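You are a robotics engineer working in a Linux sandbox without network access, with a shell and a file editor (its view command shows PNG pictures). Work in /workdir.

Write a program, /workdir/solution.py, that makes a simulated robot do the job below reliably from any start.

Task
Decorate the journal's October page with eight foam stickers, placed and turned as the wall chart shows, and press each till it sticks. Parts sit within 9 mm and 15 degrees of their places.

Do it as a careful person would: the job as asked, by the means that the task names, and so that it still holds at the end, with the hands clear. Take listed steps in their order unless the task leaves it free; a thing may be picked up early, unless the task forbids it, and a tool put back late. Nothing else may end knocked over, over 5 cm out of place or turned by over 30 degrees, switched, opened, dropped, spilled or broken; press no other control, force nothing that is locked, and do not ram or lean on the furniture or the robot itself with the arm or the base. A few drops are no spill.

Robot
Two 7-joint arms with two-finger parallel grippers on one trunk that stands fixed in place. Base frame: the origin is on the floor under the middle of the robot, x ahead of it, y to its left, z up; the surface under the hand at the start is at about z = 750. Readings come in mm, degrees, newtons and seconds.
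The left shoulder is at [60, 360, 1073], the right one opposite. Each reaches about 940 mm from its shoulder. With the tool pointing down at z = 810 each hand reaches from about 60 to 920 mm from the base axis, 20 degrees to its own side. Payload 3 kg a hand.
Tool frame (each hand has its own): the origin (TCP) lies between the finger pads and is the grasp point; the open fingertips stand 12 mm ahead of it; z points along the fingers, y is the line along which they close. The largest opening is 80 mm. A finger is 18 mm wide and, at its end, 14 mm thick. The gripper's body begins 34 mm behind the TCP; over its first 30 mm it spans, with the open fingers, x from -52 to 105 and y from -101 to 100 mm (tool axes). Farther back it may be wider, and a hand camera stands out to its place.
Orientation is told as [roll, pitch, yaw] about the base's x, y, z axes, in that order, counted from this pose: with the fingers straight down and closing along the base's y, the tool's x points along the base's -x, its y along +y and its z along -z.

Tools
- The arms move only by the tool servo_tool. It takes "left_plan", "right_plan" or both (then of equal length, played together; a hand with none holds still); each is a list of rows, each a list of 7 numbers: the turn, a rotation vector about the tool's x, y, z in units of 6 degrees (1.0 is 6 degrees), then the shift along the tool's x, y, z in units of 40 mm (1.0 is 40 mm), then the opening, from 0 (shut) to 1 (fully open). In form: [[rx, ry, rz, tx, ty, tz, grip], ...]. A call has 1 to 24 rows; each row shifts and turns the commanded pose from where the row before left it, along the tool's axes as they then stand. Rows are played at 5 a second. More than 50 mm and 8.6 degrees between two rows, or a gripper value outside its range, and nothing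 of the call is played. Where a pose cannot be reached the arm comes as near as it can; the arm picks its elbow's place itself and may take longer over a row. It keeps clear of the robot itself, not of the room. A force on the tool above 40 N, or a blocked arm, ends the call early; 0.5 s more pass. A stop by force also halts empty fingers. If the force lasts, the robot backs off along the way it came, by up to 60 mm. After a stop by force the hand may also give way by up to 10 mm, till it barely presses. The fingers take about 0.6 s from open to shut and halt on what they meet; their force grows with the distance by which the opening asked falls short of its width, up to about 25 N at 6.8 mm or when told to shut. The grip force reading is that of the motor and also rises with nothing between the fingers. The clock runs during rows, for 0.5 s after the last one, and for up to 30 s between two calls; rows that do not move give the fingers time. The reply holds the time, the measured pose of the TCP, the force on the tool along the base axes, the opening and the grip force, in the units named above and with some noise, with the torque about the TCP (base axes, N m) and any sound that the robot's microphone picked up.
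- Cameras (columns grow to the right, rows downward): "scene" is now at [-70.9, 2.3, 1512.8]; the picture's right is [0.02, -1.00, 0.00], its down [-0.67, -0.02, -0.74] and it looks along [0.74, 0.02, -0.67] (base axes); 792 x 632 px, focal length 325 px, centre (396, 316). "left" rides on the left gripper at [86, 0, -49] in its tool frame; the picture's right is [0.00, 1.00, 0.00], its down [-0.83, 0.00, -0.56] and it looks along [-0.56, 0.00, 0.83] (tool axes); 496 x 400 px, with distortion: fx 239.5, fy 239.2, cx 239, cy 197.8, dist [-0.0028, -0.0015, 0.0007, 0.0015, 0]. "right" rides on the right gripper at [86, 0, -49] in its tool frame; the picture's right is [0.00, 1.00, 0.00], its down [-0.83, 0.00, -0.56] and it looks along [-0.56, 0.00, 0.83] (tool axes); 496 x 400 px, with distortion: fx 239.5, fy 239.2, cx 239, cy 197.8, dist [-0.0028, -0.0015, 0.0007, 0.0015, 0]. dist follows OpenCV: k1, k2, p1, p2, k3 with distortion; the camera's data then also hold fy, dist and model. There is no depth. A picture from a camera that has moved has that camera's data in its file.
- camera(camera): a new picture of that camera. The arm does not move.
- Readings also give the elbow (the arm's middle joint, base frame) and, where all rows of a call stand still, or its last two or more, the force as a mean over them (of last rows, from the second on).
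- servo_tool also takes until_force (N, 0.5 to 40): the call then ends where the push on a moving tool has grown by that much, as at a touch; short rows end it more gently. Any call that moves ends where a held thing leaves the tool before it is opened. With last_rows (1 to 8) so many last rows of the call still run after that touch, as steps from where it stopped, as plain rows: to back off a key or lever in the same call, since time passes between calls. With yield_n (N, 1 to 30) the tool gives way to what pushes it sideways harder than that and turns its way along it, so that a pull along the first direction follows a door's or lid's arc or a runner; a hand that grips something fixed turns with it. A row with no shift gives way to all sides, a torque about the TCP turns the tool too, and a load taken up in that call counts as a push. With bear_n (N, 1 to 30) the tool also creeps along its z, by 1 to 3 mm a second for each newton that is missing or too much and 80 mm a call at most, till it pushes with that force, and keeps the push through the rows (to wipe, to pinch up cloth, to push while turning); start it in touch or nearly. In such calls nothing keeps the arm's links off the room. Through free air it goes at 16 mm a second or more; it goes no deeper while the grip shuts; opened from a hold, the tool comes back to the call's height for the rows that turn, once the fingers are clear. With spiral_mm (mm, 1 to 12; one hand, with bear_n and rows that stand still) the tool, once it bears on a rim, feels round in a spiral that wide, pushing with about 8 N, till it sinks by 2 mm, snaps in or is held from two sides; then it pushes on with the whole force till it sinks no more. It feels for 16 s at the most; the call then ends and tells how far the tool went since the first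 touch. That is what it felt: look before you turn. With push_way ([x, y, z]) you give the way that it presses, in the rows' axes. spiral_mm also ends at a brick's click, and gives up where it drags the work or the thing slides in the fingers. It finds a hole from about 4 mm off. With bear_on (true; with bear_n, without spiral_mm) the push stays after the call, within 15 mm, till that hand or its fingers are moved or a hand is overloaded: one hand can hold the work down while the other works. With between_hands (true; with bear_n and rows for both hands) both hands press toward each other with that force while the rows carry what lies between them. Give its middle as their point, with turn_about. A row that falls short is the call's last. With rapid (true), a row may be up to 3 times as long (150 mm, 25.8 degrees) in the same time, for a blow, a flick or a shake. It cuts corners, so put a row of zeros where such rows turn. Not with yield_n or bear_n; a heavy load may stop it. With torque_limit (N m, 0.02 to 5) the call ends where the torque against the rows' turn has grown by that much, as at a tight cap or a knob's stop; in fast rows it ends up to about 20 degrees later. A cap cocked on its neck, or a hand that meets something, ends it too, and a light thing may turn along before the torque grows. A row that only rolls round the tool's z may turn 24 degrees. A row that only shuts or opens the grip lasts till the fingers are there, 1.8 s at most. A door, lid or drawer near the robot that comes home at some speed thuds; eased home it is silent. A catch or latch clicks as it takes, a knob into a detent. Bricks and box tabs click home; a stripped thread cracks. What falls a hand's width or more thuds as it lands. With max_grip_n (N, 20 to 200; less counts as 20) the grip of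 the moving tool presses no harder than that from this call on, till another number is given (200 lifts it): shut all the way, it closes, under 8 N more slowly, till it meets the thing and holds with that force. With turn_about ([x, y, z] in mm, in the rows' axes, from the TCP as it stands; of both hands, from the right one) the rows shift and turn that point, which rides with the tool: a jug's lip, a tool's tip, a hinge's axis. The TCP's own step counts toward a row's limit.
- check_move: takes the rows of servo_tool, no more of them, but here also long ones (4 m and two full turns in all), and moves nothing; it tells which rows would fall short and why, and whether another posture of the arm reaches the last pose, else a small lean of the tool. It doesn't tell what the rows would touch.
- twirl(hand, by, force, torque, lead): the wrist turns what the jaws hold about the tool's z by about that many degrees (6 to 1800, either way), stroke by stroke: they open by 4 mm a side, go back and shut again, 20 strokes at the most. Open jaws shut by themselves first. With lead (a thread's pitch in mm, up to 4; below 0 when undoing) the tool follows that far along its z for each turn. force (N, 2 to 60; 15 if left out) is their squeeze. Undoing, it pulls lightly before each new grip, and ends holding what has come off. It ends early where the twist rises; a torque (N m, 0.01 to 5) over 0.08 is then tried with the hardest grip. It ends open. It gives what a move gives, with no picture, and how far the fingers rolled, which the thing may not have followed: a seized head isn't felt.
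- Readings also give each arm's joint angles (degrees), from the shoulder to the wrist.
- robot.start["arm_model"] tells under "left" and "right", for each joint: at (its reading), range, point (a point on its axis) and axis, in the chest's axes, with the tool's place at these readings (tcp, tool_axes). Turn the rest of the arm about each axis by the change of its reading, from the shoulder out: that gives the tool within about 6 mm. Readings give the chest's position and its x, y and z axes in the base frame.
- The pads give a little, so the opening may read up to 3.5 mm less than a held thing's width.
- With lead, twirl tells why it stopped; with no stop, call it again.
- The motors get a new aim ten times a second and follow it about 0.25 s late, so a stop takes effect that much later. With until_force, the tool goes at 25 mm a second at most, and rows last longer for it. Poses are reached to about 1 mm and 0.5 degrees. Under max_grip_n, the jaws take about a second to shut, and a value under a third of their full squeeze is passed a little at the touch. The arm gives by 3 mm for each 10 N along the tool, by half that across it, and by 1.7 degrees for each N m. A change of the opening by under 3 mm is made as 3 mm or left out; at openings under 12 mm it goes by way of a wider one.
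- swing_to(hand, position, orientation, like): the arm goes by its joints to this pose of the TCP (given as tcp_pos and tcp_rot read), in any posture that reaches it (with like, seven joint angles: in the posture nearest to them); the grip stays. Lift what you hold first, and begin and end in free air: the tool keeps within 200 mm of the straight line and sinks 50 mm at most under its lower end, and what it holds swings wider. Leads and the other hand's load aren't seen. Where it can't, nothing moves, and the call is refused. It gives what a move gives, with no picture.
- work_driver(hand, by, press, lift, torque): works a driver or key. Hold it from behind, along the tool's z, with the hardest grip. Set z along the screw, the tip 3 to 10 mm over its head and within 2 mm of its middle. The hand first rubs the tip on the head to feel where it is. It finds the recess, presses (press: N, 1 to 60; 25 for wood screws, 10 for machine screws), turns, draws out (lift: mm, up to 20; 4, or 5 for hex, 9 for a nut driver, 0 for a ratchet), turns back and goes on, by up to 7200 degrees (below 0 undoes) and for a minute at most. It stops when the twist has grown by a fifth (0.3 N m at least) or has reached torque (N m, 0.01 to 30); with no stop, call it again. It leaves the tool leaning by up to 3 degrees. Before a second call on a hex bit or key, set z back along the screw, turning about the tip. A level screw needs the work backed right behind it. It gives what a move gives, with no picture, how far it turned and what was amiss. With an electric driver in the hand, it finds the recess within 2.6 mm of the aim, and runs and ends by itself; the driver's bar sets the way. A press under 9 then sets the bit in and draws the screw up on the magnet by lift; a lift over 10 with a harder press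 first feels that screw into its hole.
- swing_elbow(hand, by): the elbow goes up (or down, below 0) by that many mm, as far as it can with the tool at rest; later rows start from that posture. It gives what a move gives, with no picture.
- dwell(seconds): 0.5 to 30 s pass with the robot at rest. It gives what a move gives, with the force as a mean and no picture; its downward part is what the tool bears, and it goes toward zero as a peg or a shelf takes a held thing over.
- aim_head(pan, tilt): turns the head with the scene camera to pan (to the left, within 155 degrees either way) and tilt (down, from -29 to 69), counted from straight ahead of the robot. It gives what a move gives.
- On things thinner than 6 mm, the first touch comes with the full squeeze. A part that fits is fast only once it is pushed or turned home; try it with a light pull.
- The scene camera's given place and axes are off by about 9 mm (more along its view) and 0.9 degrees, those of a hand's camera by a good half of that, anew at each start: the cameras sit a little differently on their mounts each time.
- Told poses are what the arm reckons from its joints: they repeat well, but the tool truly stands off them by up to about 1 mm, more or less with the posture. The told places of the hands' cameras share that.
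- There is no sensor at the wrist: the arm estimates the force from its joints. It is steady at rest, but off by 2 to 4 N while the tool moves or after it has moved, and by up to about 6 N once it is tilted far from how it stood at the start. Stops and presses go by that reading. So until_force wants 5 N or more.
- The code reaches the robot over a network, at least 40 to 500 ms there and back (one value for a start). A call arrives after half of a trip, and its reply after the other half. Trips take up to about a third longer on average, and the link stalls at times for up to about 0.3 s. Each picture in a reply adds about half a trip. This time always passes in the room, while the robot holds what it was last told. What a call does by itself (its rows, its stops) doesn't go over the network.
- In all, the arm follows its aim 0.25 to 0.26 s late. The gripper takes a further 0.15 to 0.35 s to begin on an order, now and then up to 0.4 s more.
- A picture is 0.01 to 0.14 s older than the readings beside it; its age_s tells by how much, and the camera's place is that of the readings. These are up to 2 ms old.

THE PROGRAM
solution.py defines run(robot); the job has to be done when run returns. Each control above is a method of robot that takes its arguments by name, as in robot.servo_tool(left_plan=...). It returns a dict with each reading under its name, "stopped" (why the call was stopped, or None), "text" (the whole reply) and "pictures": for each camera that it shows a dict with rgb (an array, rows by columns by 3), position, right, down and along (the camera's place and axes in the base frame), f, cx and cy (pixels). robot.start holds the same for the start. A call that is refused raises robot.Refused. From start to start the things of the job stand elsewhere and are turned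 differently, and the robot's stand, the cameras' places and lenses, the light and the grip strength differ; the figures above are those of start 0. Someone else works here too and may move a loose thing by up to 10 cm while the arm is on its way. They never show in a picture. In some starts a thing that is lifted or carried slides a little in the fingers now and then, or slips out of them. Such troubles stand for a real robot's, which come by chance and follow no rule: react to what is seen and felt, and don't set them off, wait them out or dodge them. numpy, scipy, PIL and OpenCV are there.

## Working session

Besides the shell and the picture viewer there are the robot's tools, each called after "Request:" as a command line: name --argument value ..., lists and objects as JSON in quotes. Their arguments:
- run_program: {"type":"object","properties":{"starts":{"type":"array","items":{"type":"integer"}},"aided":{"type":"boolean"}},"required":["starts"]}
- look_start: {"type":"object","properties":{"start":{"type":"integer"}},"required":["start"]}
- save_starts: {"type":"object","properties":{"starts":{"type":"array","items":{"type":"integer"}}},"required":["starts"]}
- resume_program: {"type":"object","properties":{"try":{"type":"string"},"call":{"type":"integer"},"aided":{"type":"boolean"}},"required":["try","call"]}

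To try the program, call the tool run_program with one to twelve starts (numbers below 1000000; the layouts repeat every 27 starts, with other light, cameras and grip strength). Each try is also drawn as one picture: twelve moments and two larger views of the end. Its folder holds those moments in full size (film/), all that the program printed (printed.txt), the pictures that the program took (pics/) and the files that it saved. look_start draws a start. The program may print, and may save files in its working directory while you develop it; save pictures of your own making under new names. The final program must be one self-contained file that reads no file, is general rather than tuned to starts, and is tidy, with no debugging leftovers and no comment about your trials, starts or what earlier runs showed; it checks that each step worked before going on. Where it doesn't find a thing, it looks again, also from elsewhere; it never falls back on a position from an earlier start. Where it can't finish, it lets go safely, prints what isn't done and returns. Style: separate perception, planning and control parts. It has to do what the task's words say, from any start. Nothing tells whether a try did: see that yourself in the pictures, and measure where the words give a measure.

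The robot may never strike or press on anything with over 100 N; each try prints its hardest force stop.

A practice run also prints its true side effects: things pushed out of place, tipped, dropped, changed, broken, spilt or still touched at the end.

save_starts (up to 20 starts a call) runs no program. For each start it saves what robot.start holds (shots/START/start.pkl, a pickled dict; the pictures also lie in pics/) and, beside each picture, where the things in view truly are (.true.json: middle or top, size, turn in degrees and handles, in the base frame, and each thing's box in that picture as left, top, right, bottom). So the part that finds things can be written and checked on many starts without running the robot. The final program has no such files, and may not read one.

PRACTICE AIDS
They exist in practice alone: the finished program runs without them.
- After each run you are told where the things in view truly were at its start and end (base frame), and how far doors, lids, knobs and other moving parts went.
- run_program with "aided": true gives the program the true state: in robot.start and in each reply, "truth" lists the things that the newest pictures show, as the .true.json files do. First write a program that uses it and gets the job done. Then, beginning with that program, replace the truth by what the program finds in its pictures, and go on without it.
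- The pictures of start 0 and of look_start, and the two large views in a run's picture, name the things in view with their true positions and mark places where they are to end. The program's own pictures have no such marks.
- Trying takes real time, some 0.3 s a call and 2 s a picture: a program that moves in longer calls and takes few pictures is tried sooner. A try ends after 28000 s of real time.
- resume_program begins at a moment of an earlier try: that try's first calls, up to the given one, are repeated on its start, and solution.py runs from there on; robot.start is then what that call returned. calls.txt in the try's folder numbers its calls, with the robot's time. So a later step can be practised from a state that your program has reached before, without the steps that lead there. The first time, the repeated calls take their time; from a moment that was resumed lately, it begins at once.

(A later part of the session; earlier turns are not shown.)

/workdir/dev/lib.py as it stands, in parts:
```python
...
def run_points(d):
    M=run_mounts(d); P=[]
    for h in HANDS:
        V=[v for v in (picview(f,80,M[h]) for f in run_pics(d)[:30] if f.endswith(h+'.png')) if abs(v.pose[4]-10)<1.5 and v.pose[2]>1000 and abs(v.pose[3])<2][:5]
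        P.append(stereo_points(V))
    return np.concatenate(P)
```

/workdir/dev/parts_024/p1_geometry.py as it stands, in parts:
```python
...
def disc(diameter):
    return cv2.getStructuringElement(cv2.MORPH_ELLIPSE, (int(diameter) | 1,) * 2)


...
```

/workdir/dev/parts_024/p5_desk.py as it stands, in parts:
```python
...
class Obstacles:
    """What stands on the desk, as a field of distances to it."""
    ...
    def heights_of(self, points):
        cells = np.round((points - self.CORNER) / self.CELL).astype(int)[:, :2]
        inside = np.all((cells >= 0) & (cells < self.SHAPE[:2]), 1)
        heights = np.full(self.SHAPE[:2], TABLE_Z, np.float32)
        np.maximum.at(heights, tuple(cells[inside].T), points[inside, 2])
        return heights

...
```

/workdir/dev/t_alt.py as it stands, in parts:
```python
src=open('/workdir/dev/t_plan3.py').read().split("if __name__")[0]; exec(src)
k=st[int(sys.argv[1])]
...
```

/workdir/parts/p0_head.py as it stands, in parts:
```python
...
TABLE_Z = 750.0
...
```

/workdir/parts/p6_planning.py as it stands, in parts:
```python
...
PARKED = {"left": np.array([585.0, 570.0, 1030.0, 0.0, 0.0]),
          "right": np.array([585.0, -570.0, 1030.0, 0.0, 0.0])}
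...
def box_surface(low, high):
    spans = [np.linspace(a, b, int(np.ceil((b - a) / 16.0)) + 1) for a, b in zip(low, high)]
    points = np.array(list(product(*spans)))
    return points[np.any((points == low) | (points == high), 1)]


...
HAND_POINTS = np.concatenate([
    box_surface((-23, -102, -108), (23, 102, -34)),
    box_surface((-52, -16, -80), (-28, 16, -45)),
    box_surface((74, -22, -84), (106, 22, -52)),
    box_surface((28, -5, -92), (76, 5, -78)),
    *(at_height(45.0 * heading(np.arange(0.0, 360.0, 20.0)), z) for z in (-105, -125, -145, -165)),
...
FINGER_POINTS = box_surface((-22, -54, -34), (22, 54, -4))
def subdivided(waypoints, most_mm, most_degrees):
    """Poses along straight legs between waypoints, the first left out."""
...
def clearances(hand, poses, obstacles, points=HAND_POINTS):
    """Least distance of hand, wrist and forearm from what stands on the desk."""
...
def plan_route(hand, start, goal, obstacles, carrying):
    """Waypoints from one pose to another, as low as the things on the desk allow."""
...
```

View /workdir/view/pens3.png

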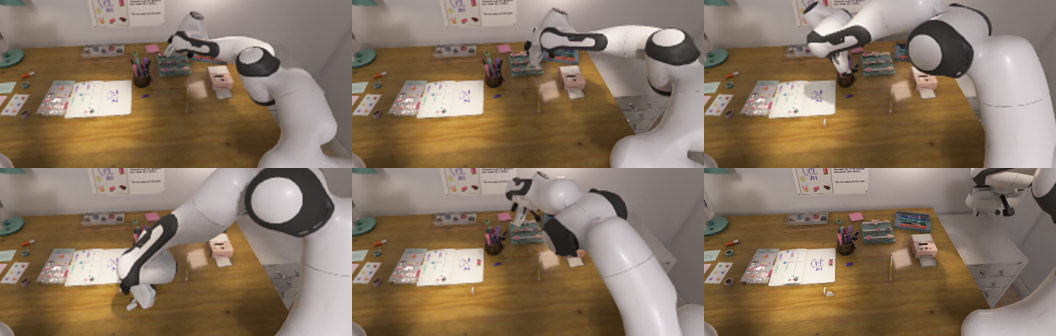

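View /workdir/view/pens21.png

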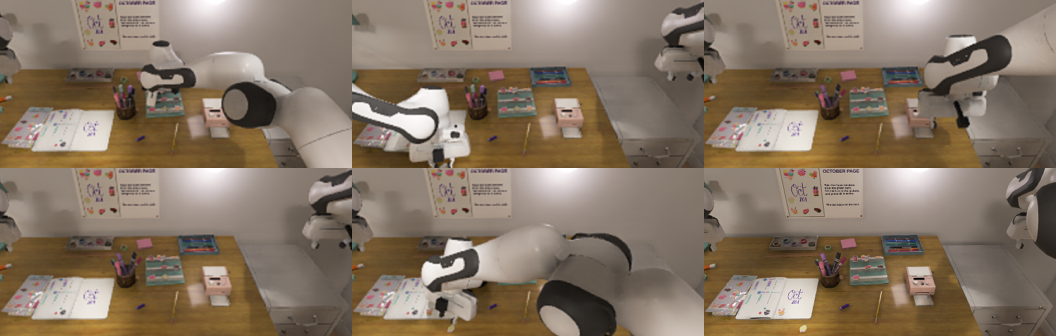

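```bash
cd /workdir && python3 -c "
from PIL import Image
import glob
rows=[]
for s,c in ((3,(141+160,75+132)),(21,(125+160,100+132))):
    fs=sorted(glob.glob(f'runs/025_start{s}/film/*.png'))
    cs=[Image.open(f).crop((c[0]-22,c[1]-30,c[0]+22,c[1]+22)).resize((132,156),Image.LANCZOS) for f in fs]
    rows.append(cs); print([f.split('_')[-1] for f in fs])
m=Image.new('RGB',(132*12,156*2))
for j,r in enumerate(rows):
    for i,c in enumerate(r): m.paste(c,(i*132,j*156))
m.save('view/pens.png')
"; cat runs/025_start3/printed.txt | tail; ls runs/025_start3/pics | wc -l; sed -n 1,5p runs/025_start3/calls.txt | cut -c1-300
```

```text
['0s.png', '24s.png', '48s.png', '98s.png', '125s.png', '163s.png', '208s.png', '265s.png', '336s.png', '473s.png', '586s.png', '723s.png']
['0s.png', '37s.png', '73s.png', '121s.png', '154s.png', '222s.png', '280s.png', '395s.png', '504s.png', '700s.png', '823s.png', '942s.png']
168
1 3.4 s servo_tool
2 6.4 s servo_tool
3 9.6 s servo_tool
4 9.6 s camera
5 10.9 s servo_tool
```

View /workdir/view/pens.png

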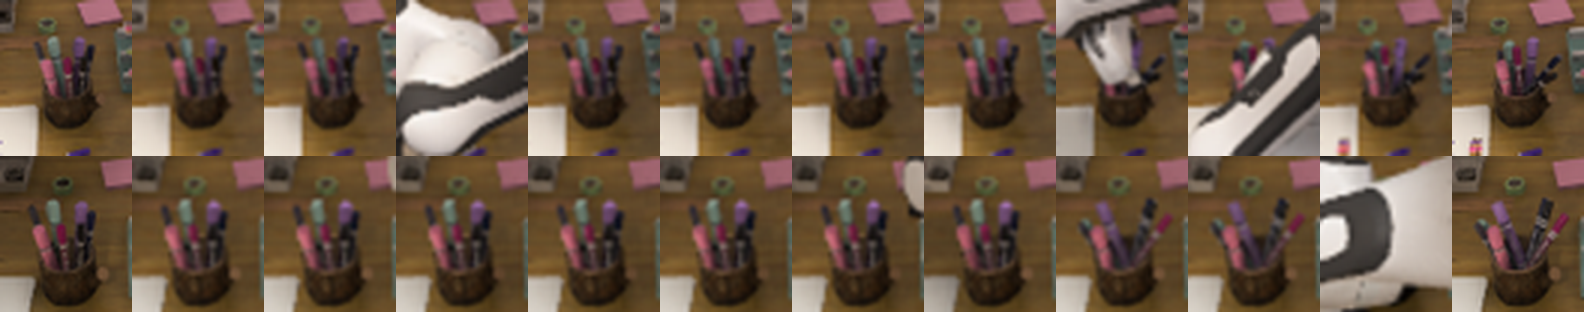

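```bash
cd /workdir && cat dev/picof.py dev/mont.py; sed -n 50,64p runs/025_start3/log.txt | cut -c1-250; sed -n 120,150p runs/025_start3/calls.txt | tr '\n' ';'; echo; ls runs/025_start3/pics | sed -n 1,200p | grep png | tr '\n' ' '; cat -n runs/025_start3/bias.txt | sed -n 25,60p
```

```text
import sys,glob,os
# picof.py rundir call...  -> picture files of these camera calls
d=sys.argv[1]
calls=[int(l.split()[0]) for l in open(d+'/calls.txt') if l.split()[-1]=='camera']
pics=sorted((f for f in glob.glob(d+'/pics/*.png') if '/000_' not in f),key=lambda f:int(os.path.basename(f).split('_')[0]))
print(' '.join(pics[calls.index(int(c))] for c in sys.argv[2:]))
import sys, pickle, cv2, numpy as np
def load(p):
    if p.endswith('.pkl'): return cv2.cvtColor(pickle.load(open(p,'rb'))['rgb'], cv2.COLOR_RGB2BGR)
    return cv2.imread(p)
out, cols, sc = sys.argv[1], int(sys.argv[2]), float(sys.argv[3])
ims=[]
for p in sys.argv[4:]:
    im=load(p)
    if im.shape[:2]==(400,496): im=im[::-1,::-1]
    im=cv2.resize(im,None,fx=sc,fy=sc,interpolation=cv2.INTER_CUBIC if sc>=1 else cv2.INTER_AREA)
    cv2.putText(im,p.split('/')[-1],(4,14),0,0.45,(0,255,255),1)
    ims.append(im)
H=max(i.shape[0] for i in ims); W=max(i.shape[1] for i in ims)
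rows=(len(ims)+cols-1)//cols
g=np.zeros((rows*H,cols*W,3),np.uint8)
for k,i in enumerate(ims): g[k//cols*H:k//cols*H+i.shape[0],k%cols*W:k%cols*W+i.shape[1]]=i
cv2.imwrite(out,g)
 260.4 c120    locate strawberry -> (752.6 -169.0 782.0 0.0) off [389.18 0.41] TRUE back [752.0, -170.0, 780.0] yaw -90.0 tilt 0
 260.4 c120   transfer strawberry inf
 260.4 c120     plan [[2.79 right <x-1.0 y-5.3 yaw84 t-25 d7.5 o35.2 w32.0 c2.8>] None]
 260.4 c120     pick right strawberry <x-1.0 y-5.3 yaw84 t-25 d7.5 o35.2 w32.0 c2.8>
 267.7 c123        last_look right strawberry [7.00 12.00] -> (752.1 -170.2 782.0 0.4) TRUE back [752.0, -170.0, 780.0] yaw -90.0 tilt 0
 272.8 c125        feel_down [ 751.2 -175.5  784.6   84.4  -25. ] 11.00 -> False right pose [ 751.  -176.   784.9   84.3  -25.3] F [-0.2 -1.1  1.2] open 43.9 asked 44.2 sq 0.1 elbow [-37  78  63  87 -53  47 -53]
 275.4 c126        grip 32.03 6.00 -> True right pose [ 751.  -176.   785.    84.3  -25.3] F [-0.1 -1.2  1.2] open 26.8 asked 26.0 sq 2.6 elbow [-37  78  63  87 -53  47 -53]
 277.4 c127     topple right strawberry <x-1.0 y-5.3 yaw84 t-25 d7.5 o35.2 w32.0 c2.8>
 293.7 c132   bring_to_goal strawberry inf
 299.4 c136      note_rack View (807.5 -161.4 778.0 0.7) -> None (807.5 -161.4 778.0 0.7) rails [-54.9   5.2  74.1]
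 299.4 c136     hunt strawberry
 403.8 c181       !! hunt Impasse it wasn't found
 403.8 c181     !! locate Impasse it wasn't found
 403.8 c181     let_go
 408.7 c184    note_rack View (807.5 -161.4 778.0 0.7) -> None (805.6 -161.9 778.0 0.8) rails [-54.9   5.2  74.1]
120 260.4 s camera;121 264.5 s servo_tool;122 267.7 s servo_tool;123 267.8 s camera;124 270.0 s servo_tool;125 272.8 s servo_tool;126 275.4 s servo_tool;127 277.4 s servo_tool;128 282.4 s servo_tool;129 283.6 s servo_tool;130 287.8 s servo_tool;131 290.2 s servo_tool;132 293.7 s servo_tool;133 296.1 s servo_tool;134 298.2 s servo_tool;135 299.4 s servo_tool;136 299.4 s camera;137 301.3 s servo_tool;138 301.4 s camera;139 306.3 s servo_tool;140 307.4 s servo_tool;141 307.5 s camera;142 316.4 s servo_tool;143 317.6 s servo_tool;144 317.6 s camera;145 321.3 s servo_tool;146 321.4 s camera;147 324.7 s servo_tool;148 324.8 s camera;149 328.2 s servo_tool;150 329.4 s servo_tool;
000_left.png 000_right.png 000_scene.png 005_left.png 007_left.png 010_left.png 013_left.png 016_left.png 018_left.png 020_left.png 022_left.png 025_left.png 029_right.png 032_right.png 036_right.png 038_right.png 040_right.png 043_right.png 045_right.png 047_right.png 054_right.png 058_right.png 072_right.png 085_right.png 089_right.png 102_right.png 105_right.png 119_right.png 122_right.png 134_right.png 138_right.png 149_right.png 153_right.png 168_right.png 170_right.png 173_right.png 177_right.png 179_right.png 181_right.png 184_right.png 188_right.png 191_right.png 194_right.png 198_right.png 202_left.png 207_right.png 209_right.png 212_right.png 216_right.png 218_right.png 221_right.png 226_right.png 239_right.png 241_right.png 243_right.png 245_right.png 250_right.png 264_right.png 266_right.png 268_right.png 270_right.png 275_right.png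 283_right.png 285_right.png 295_right.png 298_right.png 302_right.png 316_right.png 318_right.png 320_right.png 322_right.png 324_right.png 326_right.png 329_right.png 335_left.png 338_left.png 340_left.png 343_left.png 347_left.png 352_right.png 355_right.png 358_right.png 360_right.png 362_right.png     25	right [-0.03, -1.14, 0.46] [840.0, -131.0, 922.0, 141.0, 25.0]
    26	right [0.25, -1.09, 0.67] [883.0, -170.0, 853.0, 51.0, -25.0]
    27	right [0.04, -0.52, 0.5] [839.0, -131.0, 921.0, 141.0, 25.0]
    28	right [-0.12, -0.97, 0.37] [882.0, -169.0, 853.0, 51.0, -25.0]
    29	right [0.23, -0.45, 0.48] [763.0, -141.0, 929.0, 66.0, 15.0]
    30	right [0.24, -0.74, 0.72] [752.0, -174.0, 852.0, 84.0, -25.0]
    31	right [0.34, -0.97, 0.75] [456.0, 108.0, 901.0, -37.0, 15.0]
    32	right [0.28, -0.79, 0.83] [449.0, 113.0, 943.0, -37.0, 15.0]
    33	right [0.26, -0.56, 0.82] [816.0, -217.0, 936.0, -82.0, 25.0]
    34	right [0.13, -0.99, 0.61] [639.0, 83.0, 936.0, -52.0, 25.0]
    35	right [0.08, -0.71, 0.62] [464.0, -85.0, 936.0, -52.0, 25.0]
    36	right [0.02, -0.8, 0.74] [634.0, -87.0, 937.0, -52.0, 25.0]
    37	right [0.42, -1.04, 0.85] [464.0, -256.0, 937.0, -52.0, 25.0]
    38	right [-0.16, -0.92, 0.61] [715.0, 134.0, 936.0, 173.0, 25.0]
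    39	right [0.2, -0.84, 0.19] [548.0, -192.0, 937.0, 158.0, 25.0]
    40	right [0.07, -1.01, 0.54] [718.0, -21.0, 936.0, 158.0, 25.0]
    41	right [0.06, -0.86, 0.56] [437.0, -327.0, 936.0, 83.0, 25.0]
    42	left [-0.47, 0.7, -0.62] [884.0, 128.0, 936.0, -180.0, 25.0]
    43	right [-0.03, -0.66, 0.58] [624.0, -382.0, 943.0, 0.0, 15.0]
    44	right [0.15, -0.75, 0.66] [838.0, -70.0, 969.0, 15.0, -15.0]
    45	right [0.16, -0.71, 0.41] [788.0, -365.0, 943.0, 45.0, 15.0]
    46	right [-0.02, -1.21, 0.7] [886.0, -197.0, 936.0, 165.0, 25.0]
    47	right [-0.01, -0.77, 0.59] [885.0, -369.0, 936.0, 165.0, 25.0]
    48	right [0.07, -0.74, 0.5] [824.0, -97.0, 921.0, 165.0, 25.0]
    49	right [0.11, -0.77, 0.67] [878.0, -113.0, 852.0, 0.0, -25.0]
    50	right [0.25, -0.79, 0.47] [395.0, 49.0, 901.0, -36.0, 15.0]
    51	right [0.12, -0.95, 0.77] [390.0, 54.0, 943.0, -36.0, 15.0]
    52	right [0.3, -1.24, 0.86] [414.0, 34.0, 874.0, -36.0, 15.0]
    53	right [0.17, -0.88, 0.79] [437.0, 66.0, 875.0, -36.0, 15.0]
    54	right [-0.01, -0.91, 0.41] [383.0, 55.0, 825.0, 122.0, -25.0]
    55	right [0.4, -1.08, 0.45] [395.0, 49.0, 901.0, -36.0, 15.0]
    56	right [0.22, -0.88, 0.57] [389.0, 54.0, 943.0, -36.0, 15.0]
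    57	right [0.23, -0.77, 0.58] [425.0, 39.0, 875.0, -36.0, 15.0]
    58	right [0.32, -0.77, 0.76] [448.0, 71.0, 874.0, -36.0, 15.0]
    59	right [0.2, -1.06, 0.63] [397.0, 60.0, 807.0, 158.0, -8.0]
    60	right [0.21, -0.68, 0.53] [633.0, 118.0, 816.0, -15.0, -8.0]
```

```bash
cd /workdir && sed -n 76,92p runs/025_start21/log.txt | cut -c1-250; awk '$2>390 && $2<510' runs/025_start21/calls.txt | tr '\n' ';'; echo; cat -n runs/025_start21/bias.txt | sed -n 40,72p; cat dev/lib.py
```

```text
 379.6 c169      locate ice lolly -> (432.7 250.3 754.0 -52.9) off [247.35 52.84] TRUE back [431.0, 249.0, 752.0] yaw 57.0 tilt 180
 379.6 c169     transfer ice lolly inf
 379.6 c169       plan [[3.57 left <x-2.0 y-1.7 yaw240 t-25 d0.0 o27.7 w27.4 c3.5>] None]
 379.6 c169       pick left ice lolly <x-2.0 y-1.7 yaw240 t-25 d0.0 o27.7 w27.4 c3.5>
 387.8 c172          last_look left ice lolly [7.00 12.00] -> (431.5 250.5 754.0 -52.7) TRUE back [431.0, 249.0, 752.0] yaw 57.0 tilt 180
 396.8 c175          feel_down [ 428.9  251.1  764.7 -172.7  -25. ] 28.00 4.50 -> True left pose [ 429.1  251.   765.8 -172.5  -25. ] F [-2.6  0.   0.2] open 36.9 asked 36.7 sq 0.1 elbow [ -57   52   61  137  -50   56 -125]
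 401.2 c177          grip 27.37 4.50 -> False left pose [ 429.2  251.   765.8 -172.5  -25. ] F [-2.5  0.3  0. ] open 19.9 asked 19.7 sq 0.0 elbow [ -57   52   61  137  -50   56 -125]
 401.2 c177         !! pick Failure the fingers didn't get hold of it
 401.2 c177       !! transfer Failure the fingers didn't get hold of it
 401.2 c177     let_go
 412.2 c182      note_rack View (746.8 -3.6 778.0 3.9) -> None (746.8 -3.6 778.0 3.9) rails [-54.6   5.6  73.8]
 412.2 c182     hunt ice lolly
 491.6 c213        confirm relief (662.4 144.3 767.5 118.8) -> None 
 556.0 c239       !! hunt Impasse it wasn't found
 556.0 c239     !! locate Impasse it wasn't found
 556.0 c239     let_go
 561.2 c242    note_rack View (746.8 -3.6 778.0 3.9) -> None (746.3 -3.9 778.0 3.8) rails [-54.6   5.6  73.8]
174 395.2 s servo_tool;175 396.8 s servo_tool;176 399.2 s servo_tool;177 401.2 s servo_tool;178 403.4 s servo_tool;179 405.4 s servo_tool;180 408.0 s servo_tool;181 412.2 s servo_tool;182 412.3 s camera;183 417.2 s servo_tool;184 418.4 s servo_tool;185 423.1 s servo_tool;186 424.3 s servo_tool;187 424.4 s camera;188 430.1 s servo_tool;189 431.2 s servo_tool;190 436.4 s servo_tool;191 436.5 s camera;192 445.1 s servo_tool;193 445.2 s camera;194 448.9 s servo_tool;195 449.0 s camera;196 452.3 s servo_tool;197 452.4 s camera;198 455.9 s servo_tool;199 456.0 s camera;200 460.8 s servo_tool;201 462.0 s servo_tool;202 462.1 s camera;203 466.4 s servo_tool;204 467.6 s servo_tool;205 467.6 s camera;206 471.3 s servo_tool;207 471.4 s camera;208 479.5 s servo_tool;209 484.7 s servo_tool;210 489.9 s servo_tool;211 489.9 s camera;212 491.6 s servo_tool;213 491.7 s camera;214 494.5 s servo_tool;215 494.6 s camera;216 503.5 s servo_tool;217 503.6 s camera;218 507.7 s servo_tool;219 508.9 s servo_tool;
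    40	left [-0.85, -0.1, -1.03] [423.0, 228.0, 943.0, -113.0, 15.0]
    41	left [-0.89, -0.31, -0.68] [733.0, -23.0, 943.0, -128.0, 15.0]
    42	left [-0.65, -0.22, -0.97] [592.0, 260.0, 943.0, -128.0, 15.0]
    43	left [-0.51, -0.35, -0.8] [417.0, 61.0, 943.0, -127.0, 15.0]
    44	left [-0.94, -0.06, -0.72] [586.0, 61.0, 943.0, -128.0, 15.0]
    45	left [-0.95, -0.26, -0.81] [417.0, -109.0, 943.0, -128.0, 15.0]
    46	left [-0.75, -0.51, -0.87] [757.0, 232.0, 943.0, -128.0, 15.0]
    47	left [-0.67, 0.01, -0.79] [586.0, -109.0, 943.0, -127.0, 15.0]
    48	left [-0.83, -0.3, -0.63] [757.0, 61.0, 944.0, -128.0, 15.0]
    49	right [0.71, 0.51, 0.49] [655.0, 144.0, 914.0, 0.0, -0.0]
    50	right [0.62, 0.29, 0.51] [655.0, 105.0, 914.0, 0.0, -0.0]
    51	right [0.66, 0.17, 0.46] [763.0, -90.0, 944.0, 0.0, 5.0]
    52	right [0.67, 0.25, 0.78] [456.0, -259.0, 943.0, 0.0, 15.0]
    53	left [-0.44, -0.05, -0.86] [887.0, 236.0, 937.0, -165.0, 25.0]
    54	left [-1.09, -0.19, -0.61] [546.0, -259.0, 936.0, -180.0, 25.0]
    55	left [-0.75, -0.25, -1.05] [888.0, 95.0, 937.0, -195.0, 25.0]
    56	right [0.8, 0.3, 0.64] [763.0, -260.0, 944.0, -0.0, 5.0]
    57	right [0.63, 0.56, 0.45] [887.0, -104.0, 936.0, 195.0, 25.0]
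    58	right [0.42, 0.19, 0.78] [885.0, -259.0, 936.0, 180.0, 25.0]
    59	right [0.73, 0.34, 0.58] [639.0, -69.0, 921.0, 180.0, 25.0]
    60	right [0.64, 0.01, 0.62] [696.0, -71.0, 834.0, 91.0, -8.0]
    61	right [0.6, 0.43, 0.6] [608.0, 267.0, 859.0, 93.0, -15.0]
    62	right [0.79, 0.37, 0.48] [542.0, 251.0, 786.0, 78.0, -8.0]
    63	left [-0.56, -0.05, -0.84] [633.0, 281.0, 923.0, -0.0, 15.0]
    64	left [-0.6, -0.25, -0.97] [544.0, 252.0, 832.0, -102.0, -25.0]
    65	left [-0.69, -0.16, -0.66] [429.0, 284.0, 893.0, -93.0, 25.0]
    66	left [-0.5, -0.2, -0.78] [430.0, 285.0, 937.0, -93.0, 25.0]
    67	left [-0.82, -0.13, -0.88] [406.0, 281.0, 867.0, -78.0, 25.0]
    68	left [-0.79, -0.02, -0.78] [445.0, 289.0, 867.0, -78.0, 25.0]
    69	right [0.79, 0.48, 0.44] [388.0, 336.0, 798.0, -20.0, 8.0]
    70	right [0.94, 0.08, 0.91] [439.0, 303.0, 893.0, -35.0, 25.0]
    71	right [0.72, 0.35, 0.79] [439.0, 304.0, 936.0, -35.0, 25.0]
    72	left [-0.82, -0.28, -0.7] [430.0, 419.0, 875.0, -0.0, 15.0]
import glob, pickle, sys
exec(''.join(open(f).read() for f in sorted(glob.glob('/workdir/parts/p*.py'))))
STARTS=(0,2,3,6,8,9,10,14,19,21,24,28)
NAMES=['ice cream','donut','ice lolly','macaron','strawberry','cupcake','cheesecake','chocolate cake']
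def oldview(f,hand,mount=np.zeros(4)):
    p=pickle.load(open(f,'rb')); L=p['last']
    R=Rotation.from_euler('xyz',L[hand+'_tcp_rot'],degrees=True).as_matrix()@np.diag([-1.,1,-1])
    v=View(p,L[hand+'_grip_width'],mount); v.truth={t['name']:t for t in p['truth'] or []}
    return v
def chart_of(s):
    for t in (s,s+4,0):
        if t not in STARTS: continue
        v=oldview(f'/workdir/runs/010_start{t}/chartC.pkl','left'); c=find_chart_frame(v)
        if c is not None: return v,c,read_chart(v,c)
np.set_printoptions(linewidth=200,suppress=True,precision=2)
def newview(f,mount=np.zeros(4)):
    p,tcp,axes,op,truth,pose=pickle.load(open(f,'rb'))
    v=View(p,op,mount); v.truth={t['name']:t for t in truth or []}; v.pose=pose; return v
import json
def picview(f,opening=80.,mount=np.zeros(4)):
    p=json.load(open(f[:-4]+'.json')); p['rgb']=cv2.imread(f)[...,::-1]
    C=np.array([p['right'],p['down'],p['along']]); s,c=np.sin(np.radians(34.2)),np.cos(np.radians(34.2))
    axes=C.T@np.array([[0,1,0],[-c,0,-s],[-s,0,c]])
    v=View(p,opening,mount)
    v.pose=np.r_[v.tcp,bearing(axes[:2,1])-90,np.degrees(np.arcsin(axes[2,0]))]; return v
def run_chart(d):
    """mounts and chart of a run folder"""
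    M={}; chart=None
    for h in HANDS:
        for f in [f for f in sorted(glob.glob(f'{d}/pics/*_{h}.png')) if '/000_' not in f][:8]:
            v=picview(f)
            if v.pose[4]>-40: break
            if h not in M:
                mk={s:pad_marks(v,s) for s in (-1,1)}; m=measure_mount(v,mk) if all(mk.values()) else None
                if m is not None: M[h]=m
            if h=='left' and v.tcp[0]>800 and chart is None:
                c=find_chart_frame(v); chart=read_chart(v,c) if c is not None else None
        M.setdefault(h,np.zeros(4))
    return M,chart
def run_pics(d):
    import os
    return sorted((f for f in glob.glob(d+'/pics/*.png') if '/000_' not in f),key=lambda f:int(os.path.basename(f).split('_')[0]))
def run_mounts(d):
    import re
    return {m.group(1):np.array(m.group(2).split(),float) for m in (re.search(r'calibrate (\w+) -> None \[([^\]]*)\]',l) for l in open(d+'/log.txt')) if m}
def run_points(d):
    M=run_mounts(d); P=[]
    for h in HANDS:
        V=[v for v in (picview(f,80,M[h]) for f in run_pics(d)[:30] if f.endswith(h+'.png')) if abs(v.pose[4]-10)<1.5 and v.pose[2]>1000 and abs(v.pose[3])<2][:5]
        P.append(stereo_points(V))
    return np.concatenate(P)
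```

```bash
cd /workdir && awk '$2>255 && $2<345 && $4=="camera"{print $1}' runs/025_start3/calls.txt | tr '\n' ' '; python3 dev/mont.py view/m.png 4 0.7 $(python3 dev/picof.py runs/025_start3 $(awk '$2>255 && $2<350 && $4=="camera"{print $1}' runs/025_start3/calls.txt))
```

```text
120 123 136 138 141 144 146 148 151 154 157 
```

View /workdir/view/m.png

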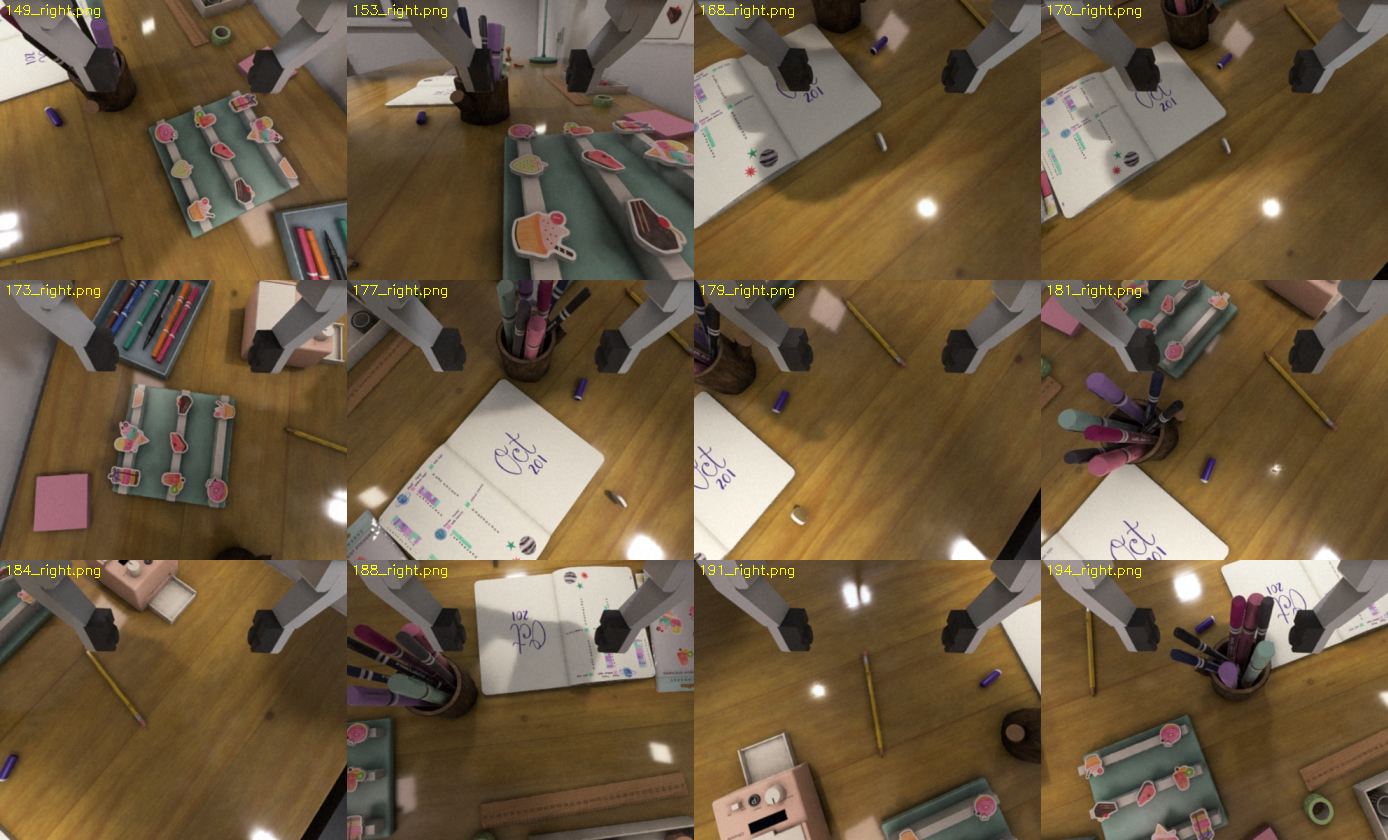

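```bash
cd /workdir && cat > dev/t_pens.py <<'EOF'
import sys; sys.path.insert(0,'/workdir/dev')
from lib import *
for s,legs in ((3,[('right',[449,113,943,-37,15],[816,-217,936,-82,25]),('right',[816,-217,936,-82,25],[639,83,936,-52,25]),('right',[639,83,936,-52,25],[464,-85,936,-52,25]),('right',[464,-85,936,-52,25],[634,-87,937,-52,25]),('right',[464,-256,937,-52,25],[715,134,936,173,25])]),
   (21,[('left',[423,228,943,-113,15],[733,-23,943,-128,15]),('left',[733,-23,943,-128,15],[592,260,943,-128,15]),('left',[417,61,943,-128,15],[586,61,943,-128,15]),('left',[417,-109,943,-128,15],[757,232,943,-128,15]),('left',[757,232,943,-128,15],[586,-109,943,-128,15]),('left',[586,-109,943,-128,15],[757,61,944,-128,15]),('right',list(PARKED['right']),[655,144,914,0,0]),('right',[655,144,914,0,0],[655,105,914,0,0]),('right',[655,105,914,0,0],[763,-90,944,0,5])])):
    d=f'runs/025_start{s}'; P=run_points(d); O=Obstacles(P); print(s,'highest',O.highest)
    T=P[P[:,2]>TABLE_Z+110]; T=T[np.abs(T[:,1])<250]; T=T[T[:,0]<850]
    print(' tall pts',len(T),T.min(0),T.max(0))
    for h,a,b in legs:
        r=plan_route(h,np.array(a,float),np.array(b,float),O,False)
        ps=subdivided([np.array(a,float)]+r,10,4)
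        c=clearances(h,ps,O,np.r_[HAND_POINTS,FINGER_POINTS]); tips=clearances(h,ps,O,box_surface((-9,-54,-4),(9,54,12)))
        print(' ',h,a,b,'\n      ',[x.round(0).tolist() for x in r[1:-1]],'clear %.1f tips %.1f at'%(c.min(),tips.min()),ps[tips.argmin()].round(0))
EOF
python3 dev/t_pens.py
```

```text
3 highest 902.0
 tall pts 2402 [646.42 -42.3  861.85] [743.28  59.06 904.48]
  right [449, 113, 943, -37, 15] [816, -217, 936, -82, 25] 
       [[816.0, -217.0, 936.0, -82.0, 25.0]] clear 31.7 tips 21.0 at [640. -59. 939. -60.  20.]
  right [816, -217, 936, -82, 25] [639, 83, 936, -52, 25] 
       [[639.0, 83.0, 936.0, -52.0, 25.0]] clear 26.3 tips 17.3 at [705. -28. 936. -63.  25.]
  right [639, 83, 936, -52, 25] [464, -85, 936, -52, 25] 
       [[464.0, -85.0, 936.0, -52.0, 25.0]] clear 30.4 tips 37.2 at [597.  43. 936. -52.  25.]
  right [464, -85, 936, -52, 25] [634, -87, 937, -52, 25] 
       [[634.0, -87.0, 937.0, -52.0, 25.0]] clear 37.7 tips 23.6 at [634. -87. 937. -52.  25.]
  right [464, -256, 937, -52, 25] [715, 134, 936, 173, 25] 
       [[715.0, 134.0, 936.0, 173.0, 25.0]] clear 26.6 tips 17.6 at [653.  38. 936. 118.  25.]
21 highest 974.0
 tall pts 2363 [556.58 -72.68 860.52] [744.24 206.26 975.92]
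  left [423, 228, 943, -113, 15] [733, -23, 943, -128, 15] 
       [[733.0, -23.0, 943.0, -128.0, 15.0]] clear 20.2 tips 20.2 at [ 710.   -4.  943. -127.   15.]
  left [733, -23, 943, -128, 15] [592, 260, 943, -128, 15] 
       [[592.0, 260.0, 943.0, -128.0, 15.0]] clear 20.7 tips 20.7 at [ 733.  -23.  943. -128.   15.]
  left [417, 61, 943, -128, 15] [586, 61, 943, -128, 15] 
       [[417.0, 61.0, 943.0, -128.0, 15.0], [544.0, 103.0, 943.0, -128.0, 15.0], [586.0, 61.0, 943.0, -128.0, 15.0]] clear 25.5 tips 25.5 at [ 586.   61.  943. -128.   15.]
  left [417, -109, 943, -128, 15] [757, 232, 943, -128, 15] 
       [[417.0, 21.0, 943.0, -128.0, 15.0], [757.0, 232.0, 943.0, -128.0, 15.0], [757.0, 232.0, 943.0, -128.0, 15.0]] clear 27.3 tips 25.1 at [ 641.  160.  943. -128.   15.]
  left [757, 232, 943, -128, 15] [586, -109, 943, -128, 15] 
       [[545.0, 20.0, 943.0, -128.0, 15.0], [544.0, -67.0, 943.0, -128.0, 15.0], [586.0, -109.0, 943.0, -128.0, 15.0]] clear -2.0 tips -2.0 at [ 544.  -38.  943. -128.   15.]
  left [586, -109, 943, -128, 15] [757, 61, 944, -128, 15] 
       [[544.0, -67.0, 943.0, -128.0, 15.0], [547.0, 61.0, 944.0, -128.0, 15.0], [757.0, 61.0, 944.0, -128.0, 15.0]] clear -2.0 tips -2.0 at [ 580. -103.  943. -128.   15.]
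  right [np.float64(585.0), np.float64(-570.0), np.float64(1030.0), np.float64(0.0), np.float64(0.0)] [655, 144, 914, 0, 0] 
       [[437.0, -422.0, 1030.0, 0.0, 0.0], [525.0, 144.0, 914.0, 0.0, 0.0], [655.0, 144.0, 914.0, 0.0, 0.0]] clear 14.0 tips -2.0 at [655. 144. 914.   0.   0.]
  right [655, 144, 914, 0, 0] [655, 105, 914, 0, 0] 
       [[655.0, 105.0, 914.0, 0.0, 0.0]] clear 0.7 tips -2.0 at [655. 144. 914.   0.   0.]
  right [655, 105, 914, 0, 0] [763, -90, 944, 0, 5] 
       [[445.0, 105.0, 914.0, 0.0, 0.0], [551.0, -302.0, 944.0, 0.0, 5.0], [763.0, -90.0, 944.0, 0.0, 5.0]] clear 0.7 tips -2.0 at [655. 105. 914.   0.   0.]
```

```bash
cd /workdir && grep -B4 -A3 -n -i 'block' runs/025_start*/log.txt | cut -c1-300 | head -60; cat > dev/t_tall.py <<'EOF'
import sys; sys.path.insert(0,'/workdir/dev')
from lib import *
for d in sorted(glob.glob('runs/02[345]_start*')):
    try: P=run_points(d)
    except Exception as e: print(d,'x',e); continue
    P=P[P[:,2]>TABLE_Z+23]; P=P[cKDTree(P).query_ball_point(P,10,return_length=True)>=25]
    T=P[P[:,2]>TABLE_Z+75]; T=T[(T[:,0]<1000)&(np.abs(T[:,1])<500)]
    O=Obstacles.__new__(Obstacles); tops=O.heights_of(T)
    b,c=ndimage.label(cv2.dilate(np.uint8(tops>TABLE_Z),disc(9)))
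    cells=np.round((T-O.CORNER)/O.CELL).astype(int)[:,:2].clip(0,[199,329]); l=b[tuple(cells.T)]
    print(d[5:],' | '.join('%d (%.0f %.0f z%.0f-%.0f)'%((l==i).sum(),*T[l==i,:2].mean(0),T[l==i,2].min(),T[l==i,2].max()) for i in range(1,c+1) if (l==i).any()))
EOF
python3 dev/t_tall.py
```

```text
runs/025_start0/log.txt-140- 579.8 c277          last_look left cupcake [7.00 12.00] -> (340.0 216.0 754.0 85.4) TRUE back [340.0, 216.0, 752.0] yaw 155.0 tilt 180
runs/025_start0/log.txt-141- 589.0 c280          feel_down [ 339.2  216.6  764.7 -202.6  -25. ] 28.00 4.50 -> True left pose [ 339.2  217.4  765.4 -202.6  -24.9] F [2.1 3.5 0. ] open 40.1 asked 39.8 sq 0.0 elbow [-111  -21  144  151   26   39 -195]
runs/025_start0/log.txt-142- 591.5 c281          grip 30.69 4.50 -> True left pose [ 339.3  217.4  765.5 -202.6  -24.9] F [ 2.2  3.3 -0.3] open 27.0 asked 26.2 sq 3.2 elbow [-111  -21  144  151   26   39 -195]
runs/025_start0/log.txt-143- 593.1 c282       topple left cupcake <x0.5 y0.9 yaw72 t-25 d0.0 o30.8 w30.7 c3.4>
runs/025_start0/log.txt:144: 601.3 c284         STOP stopped in row 17 (left hand): the arm was blocked (forearm on somethi left pose [ 428.7  231.5  806.1 -109.    79.7] F [-3.2  1.5 -1.6] open 27.0 asked 26.2 sq 2.7 elbow [-55 -85 120 136  15  54 -67]
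runs/025_start0/log.txt:145: 604.7 c285         !! topple Failure the left arm was stopped: stopped in row 17 (left hand): the arm was blocked (forearm on something outside); the commanded pose is now the measured one
runs/025_start0/log.txt:146: 604.7 c285       !! transfer Failure the left arm was stopped: stopped in row 17 (left hand): the arm was blocked (forearm on something outside); the commanded pose is now the measured one
runs/025_start0/log.txt-147- 604.7 c285     let_go
runs/025_start0/log.txt-148- 628.4 c295      note_rack View (775.4 -77.5 778.0 -7.9) -> None (775.4 -77.5 778.0 -7.9) rails [-55.3   5.6  74.2]
runs/025_start0/log.txt-149- 628.4 c295     hunt cupcake
--
runs/025_start10/log.txt-198-1031.4 c397          feel_down [ 486.7  -18.3  764.7 -104.5  -25. ] 28.00 4.50 -> True left pose [ 486.7  -18.7  765.7 -104.4  -24.6] F [2.2 0.7 0.3] open 33.5 asked 33.0 sq 0.0 elbow [-101  -43  139  119   84   46 -127]
runs/025_start10/log.txt-199-1033.4 c398         STOP stopped in row 4 (left hand): the held thing left the tool; the comman left pose [ 486.7  -18.8  765.7 -104.4  -24.6] F [2.2 0.8 0.4] open 19.0 asked 19.5 sq 22.2 elbow [-101  -43  139  119   84   46 -128]
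runs/025_start10/log.txt-200-1035.7 c399          grip 24.00 4.50 -> True left pose [ 486.7  -18.8  765.7 -104.4  -24.6] F [2.2 0.7 0.3] open 20.2 asked 19.5 sq 4.4 elbow [-101  -43  139  119   84   46 -128]
runs/025_start10/log.txt-201-1037.6 c400       topple left chocolate cake <x-1.5 y3.8 yaw102 t-25 d0.0 o24.0 w24.0 c4.6>
runs/025_start10/log.txt:202:1047.4 c402         STOP stopped in row 17 (left hand): the arm was blocked (forearm on somethi left pose [431.6 328.7 818.9 -94.7  78.2] F [-1.1  1.2 -5. ] open 20.2 asked 19.5 sq 4.0 elbow [-64 -85 119 140  20  54 -71]
runs/025_start10/log.txt:203:1051.1 c403         !! topple Failure the left arm was stopped: stopped in row 17 (left hand): the arm was blocked (forearm on something outside); the commanded pose is now the measured one
runs/025_start10/log.txt:204:1051.1 c403       !! transfer Failure the left arm was stopped: stopped in row 17 (left hand): the arm was blocked (forearm on something outside); the commanded pose is now the measured one
runs/025_start10/log.txt-205-1051.1 c403     let_go
runs/025_start10/log.txt-206-1075.1 c411      note_rack View (756.8 25.2 778.0 -5.3) -> None (756.8 25.2 778.0 -5.3) rails [-54.9   5.6  74. ]
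runs/025_start10/log.txt-207-1075.1 c411     hunt chocolate cake
023_start1001 4146 (707 16 z827-900) | 28 (902 -208 z981-981)
023_start1002 4115 (704 17 z826-903)
runs/023_start1003 x 'right'
023_start1004 4177 (703 17 z827-901) | 73 (908 -159 z973-977)
024_start1005 4040 (707 108 z827-905)
024_start1006 4152 (703 67 z826-902)
024_start1007 3714 (708 150 z825-897)
024_start1008 4456 (700 108 z827-904)
024_start1009 2971 (709 203 z829-902)
024_start1010 4547 (705 66 z825-899)
024_start1011 4483 (702 150 z826-901)
024_start1012 5337 (702 108 z827-904)
024_start1013 2588 (706 205 z827-898)
024_start1014 5334 (704 109 z825-902)
024_start1015 3972 (704 149 z828-903)
024_start1016 4178 (706 15 z825-902)
025_start0 5059 (704 109 z826-902)
025_start10 3086 (706 204 z827-901)
025_start14 2371 (708 202 z825-896)
025_start21 85 (558 -60 z972-976) | 3898 (709 149 z828-903)
025_start24 3378 (753 19 z828-903)
025_start3 3407 (705 18 z827-904)
025_start6 4915 (703 110 z828-899)
025_start9 4377 (701 110 z825-902)
```

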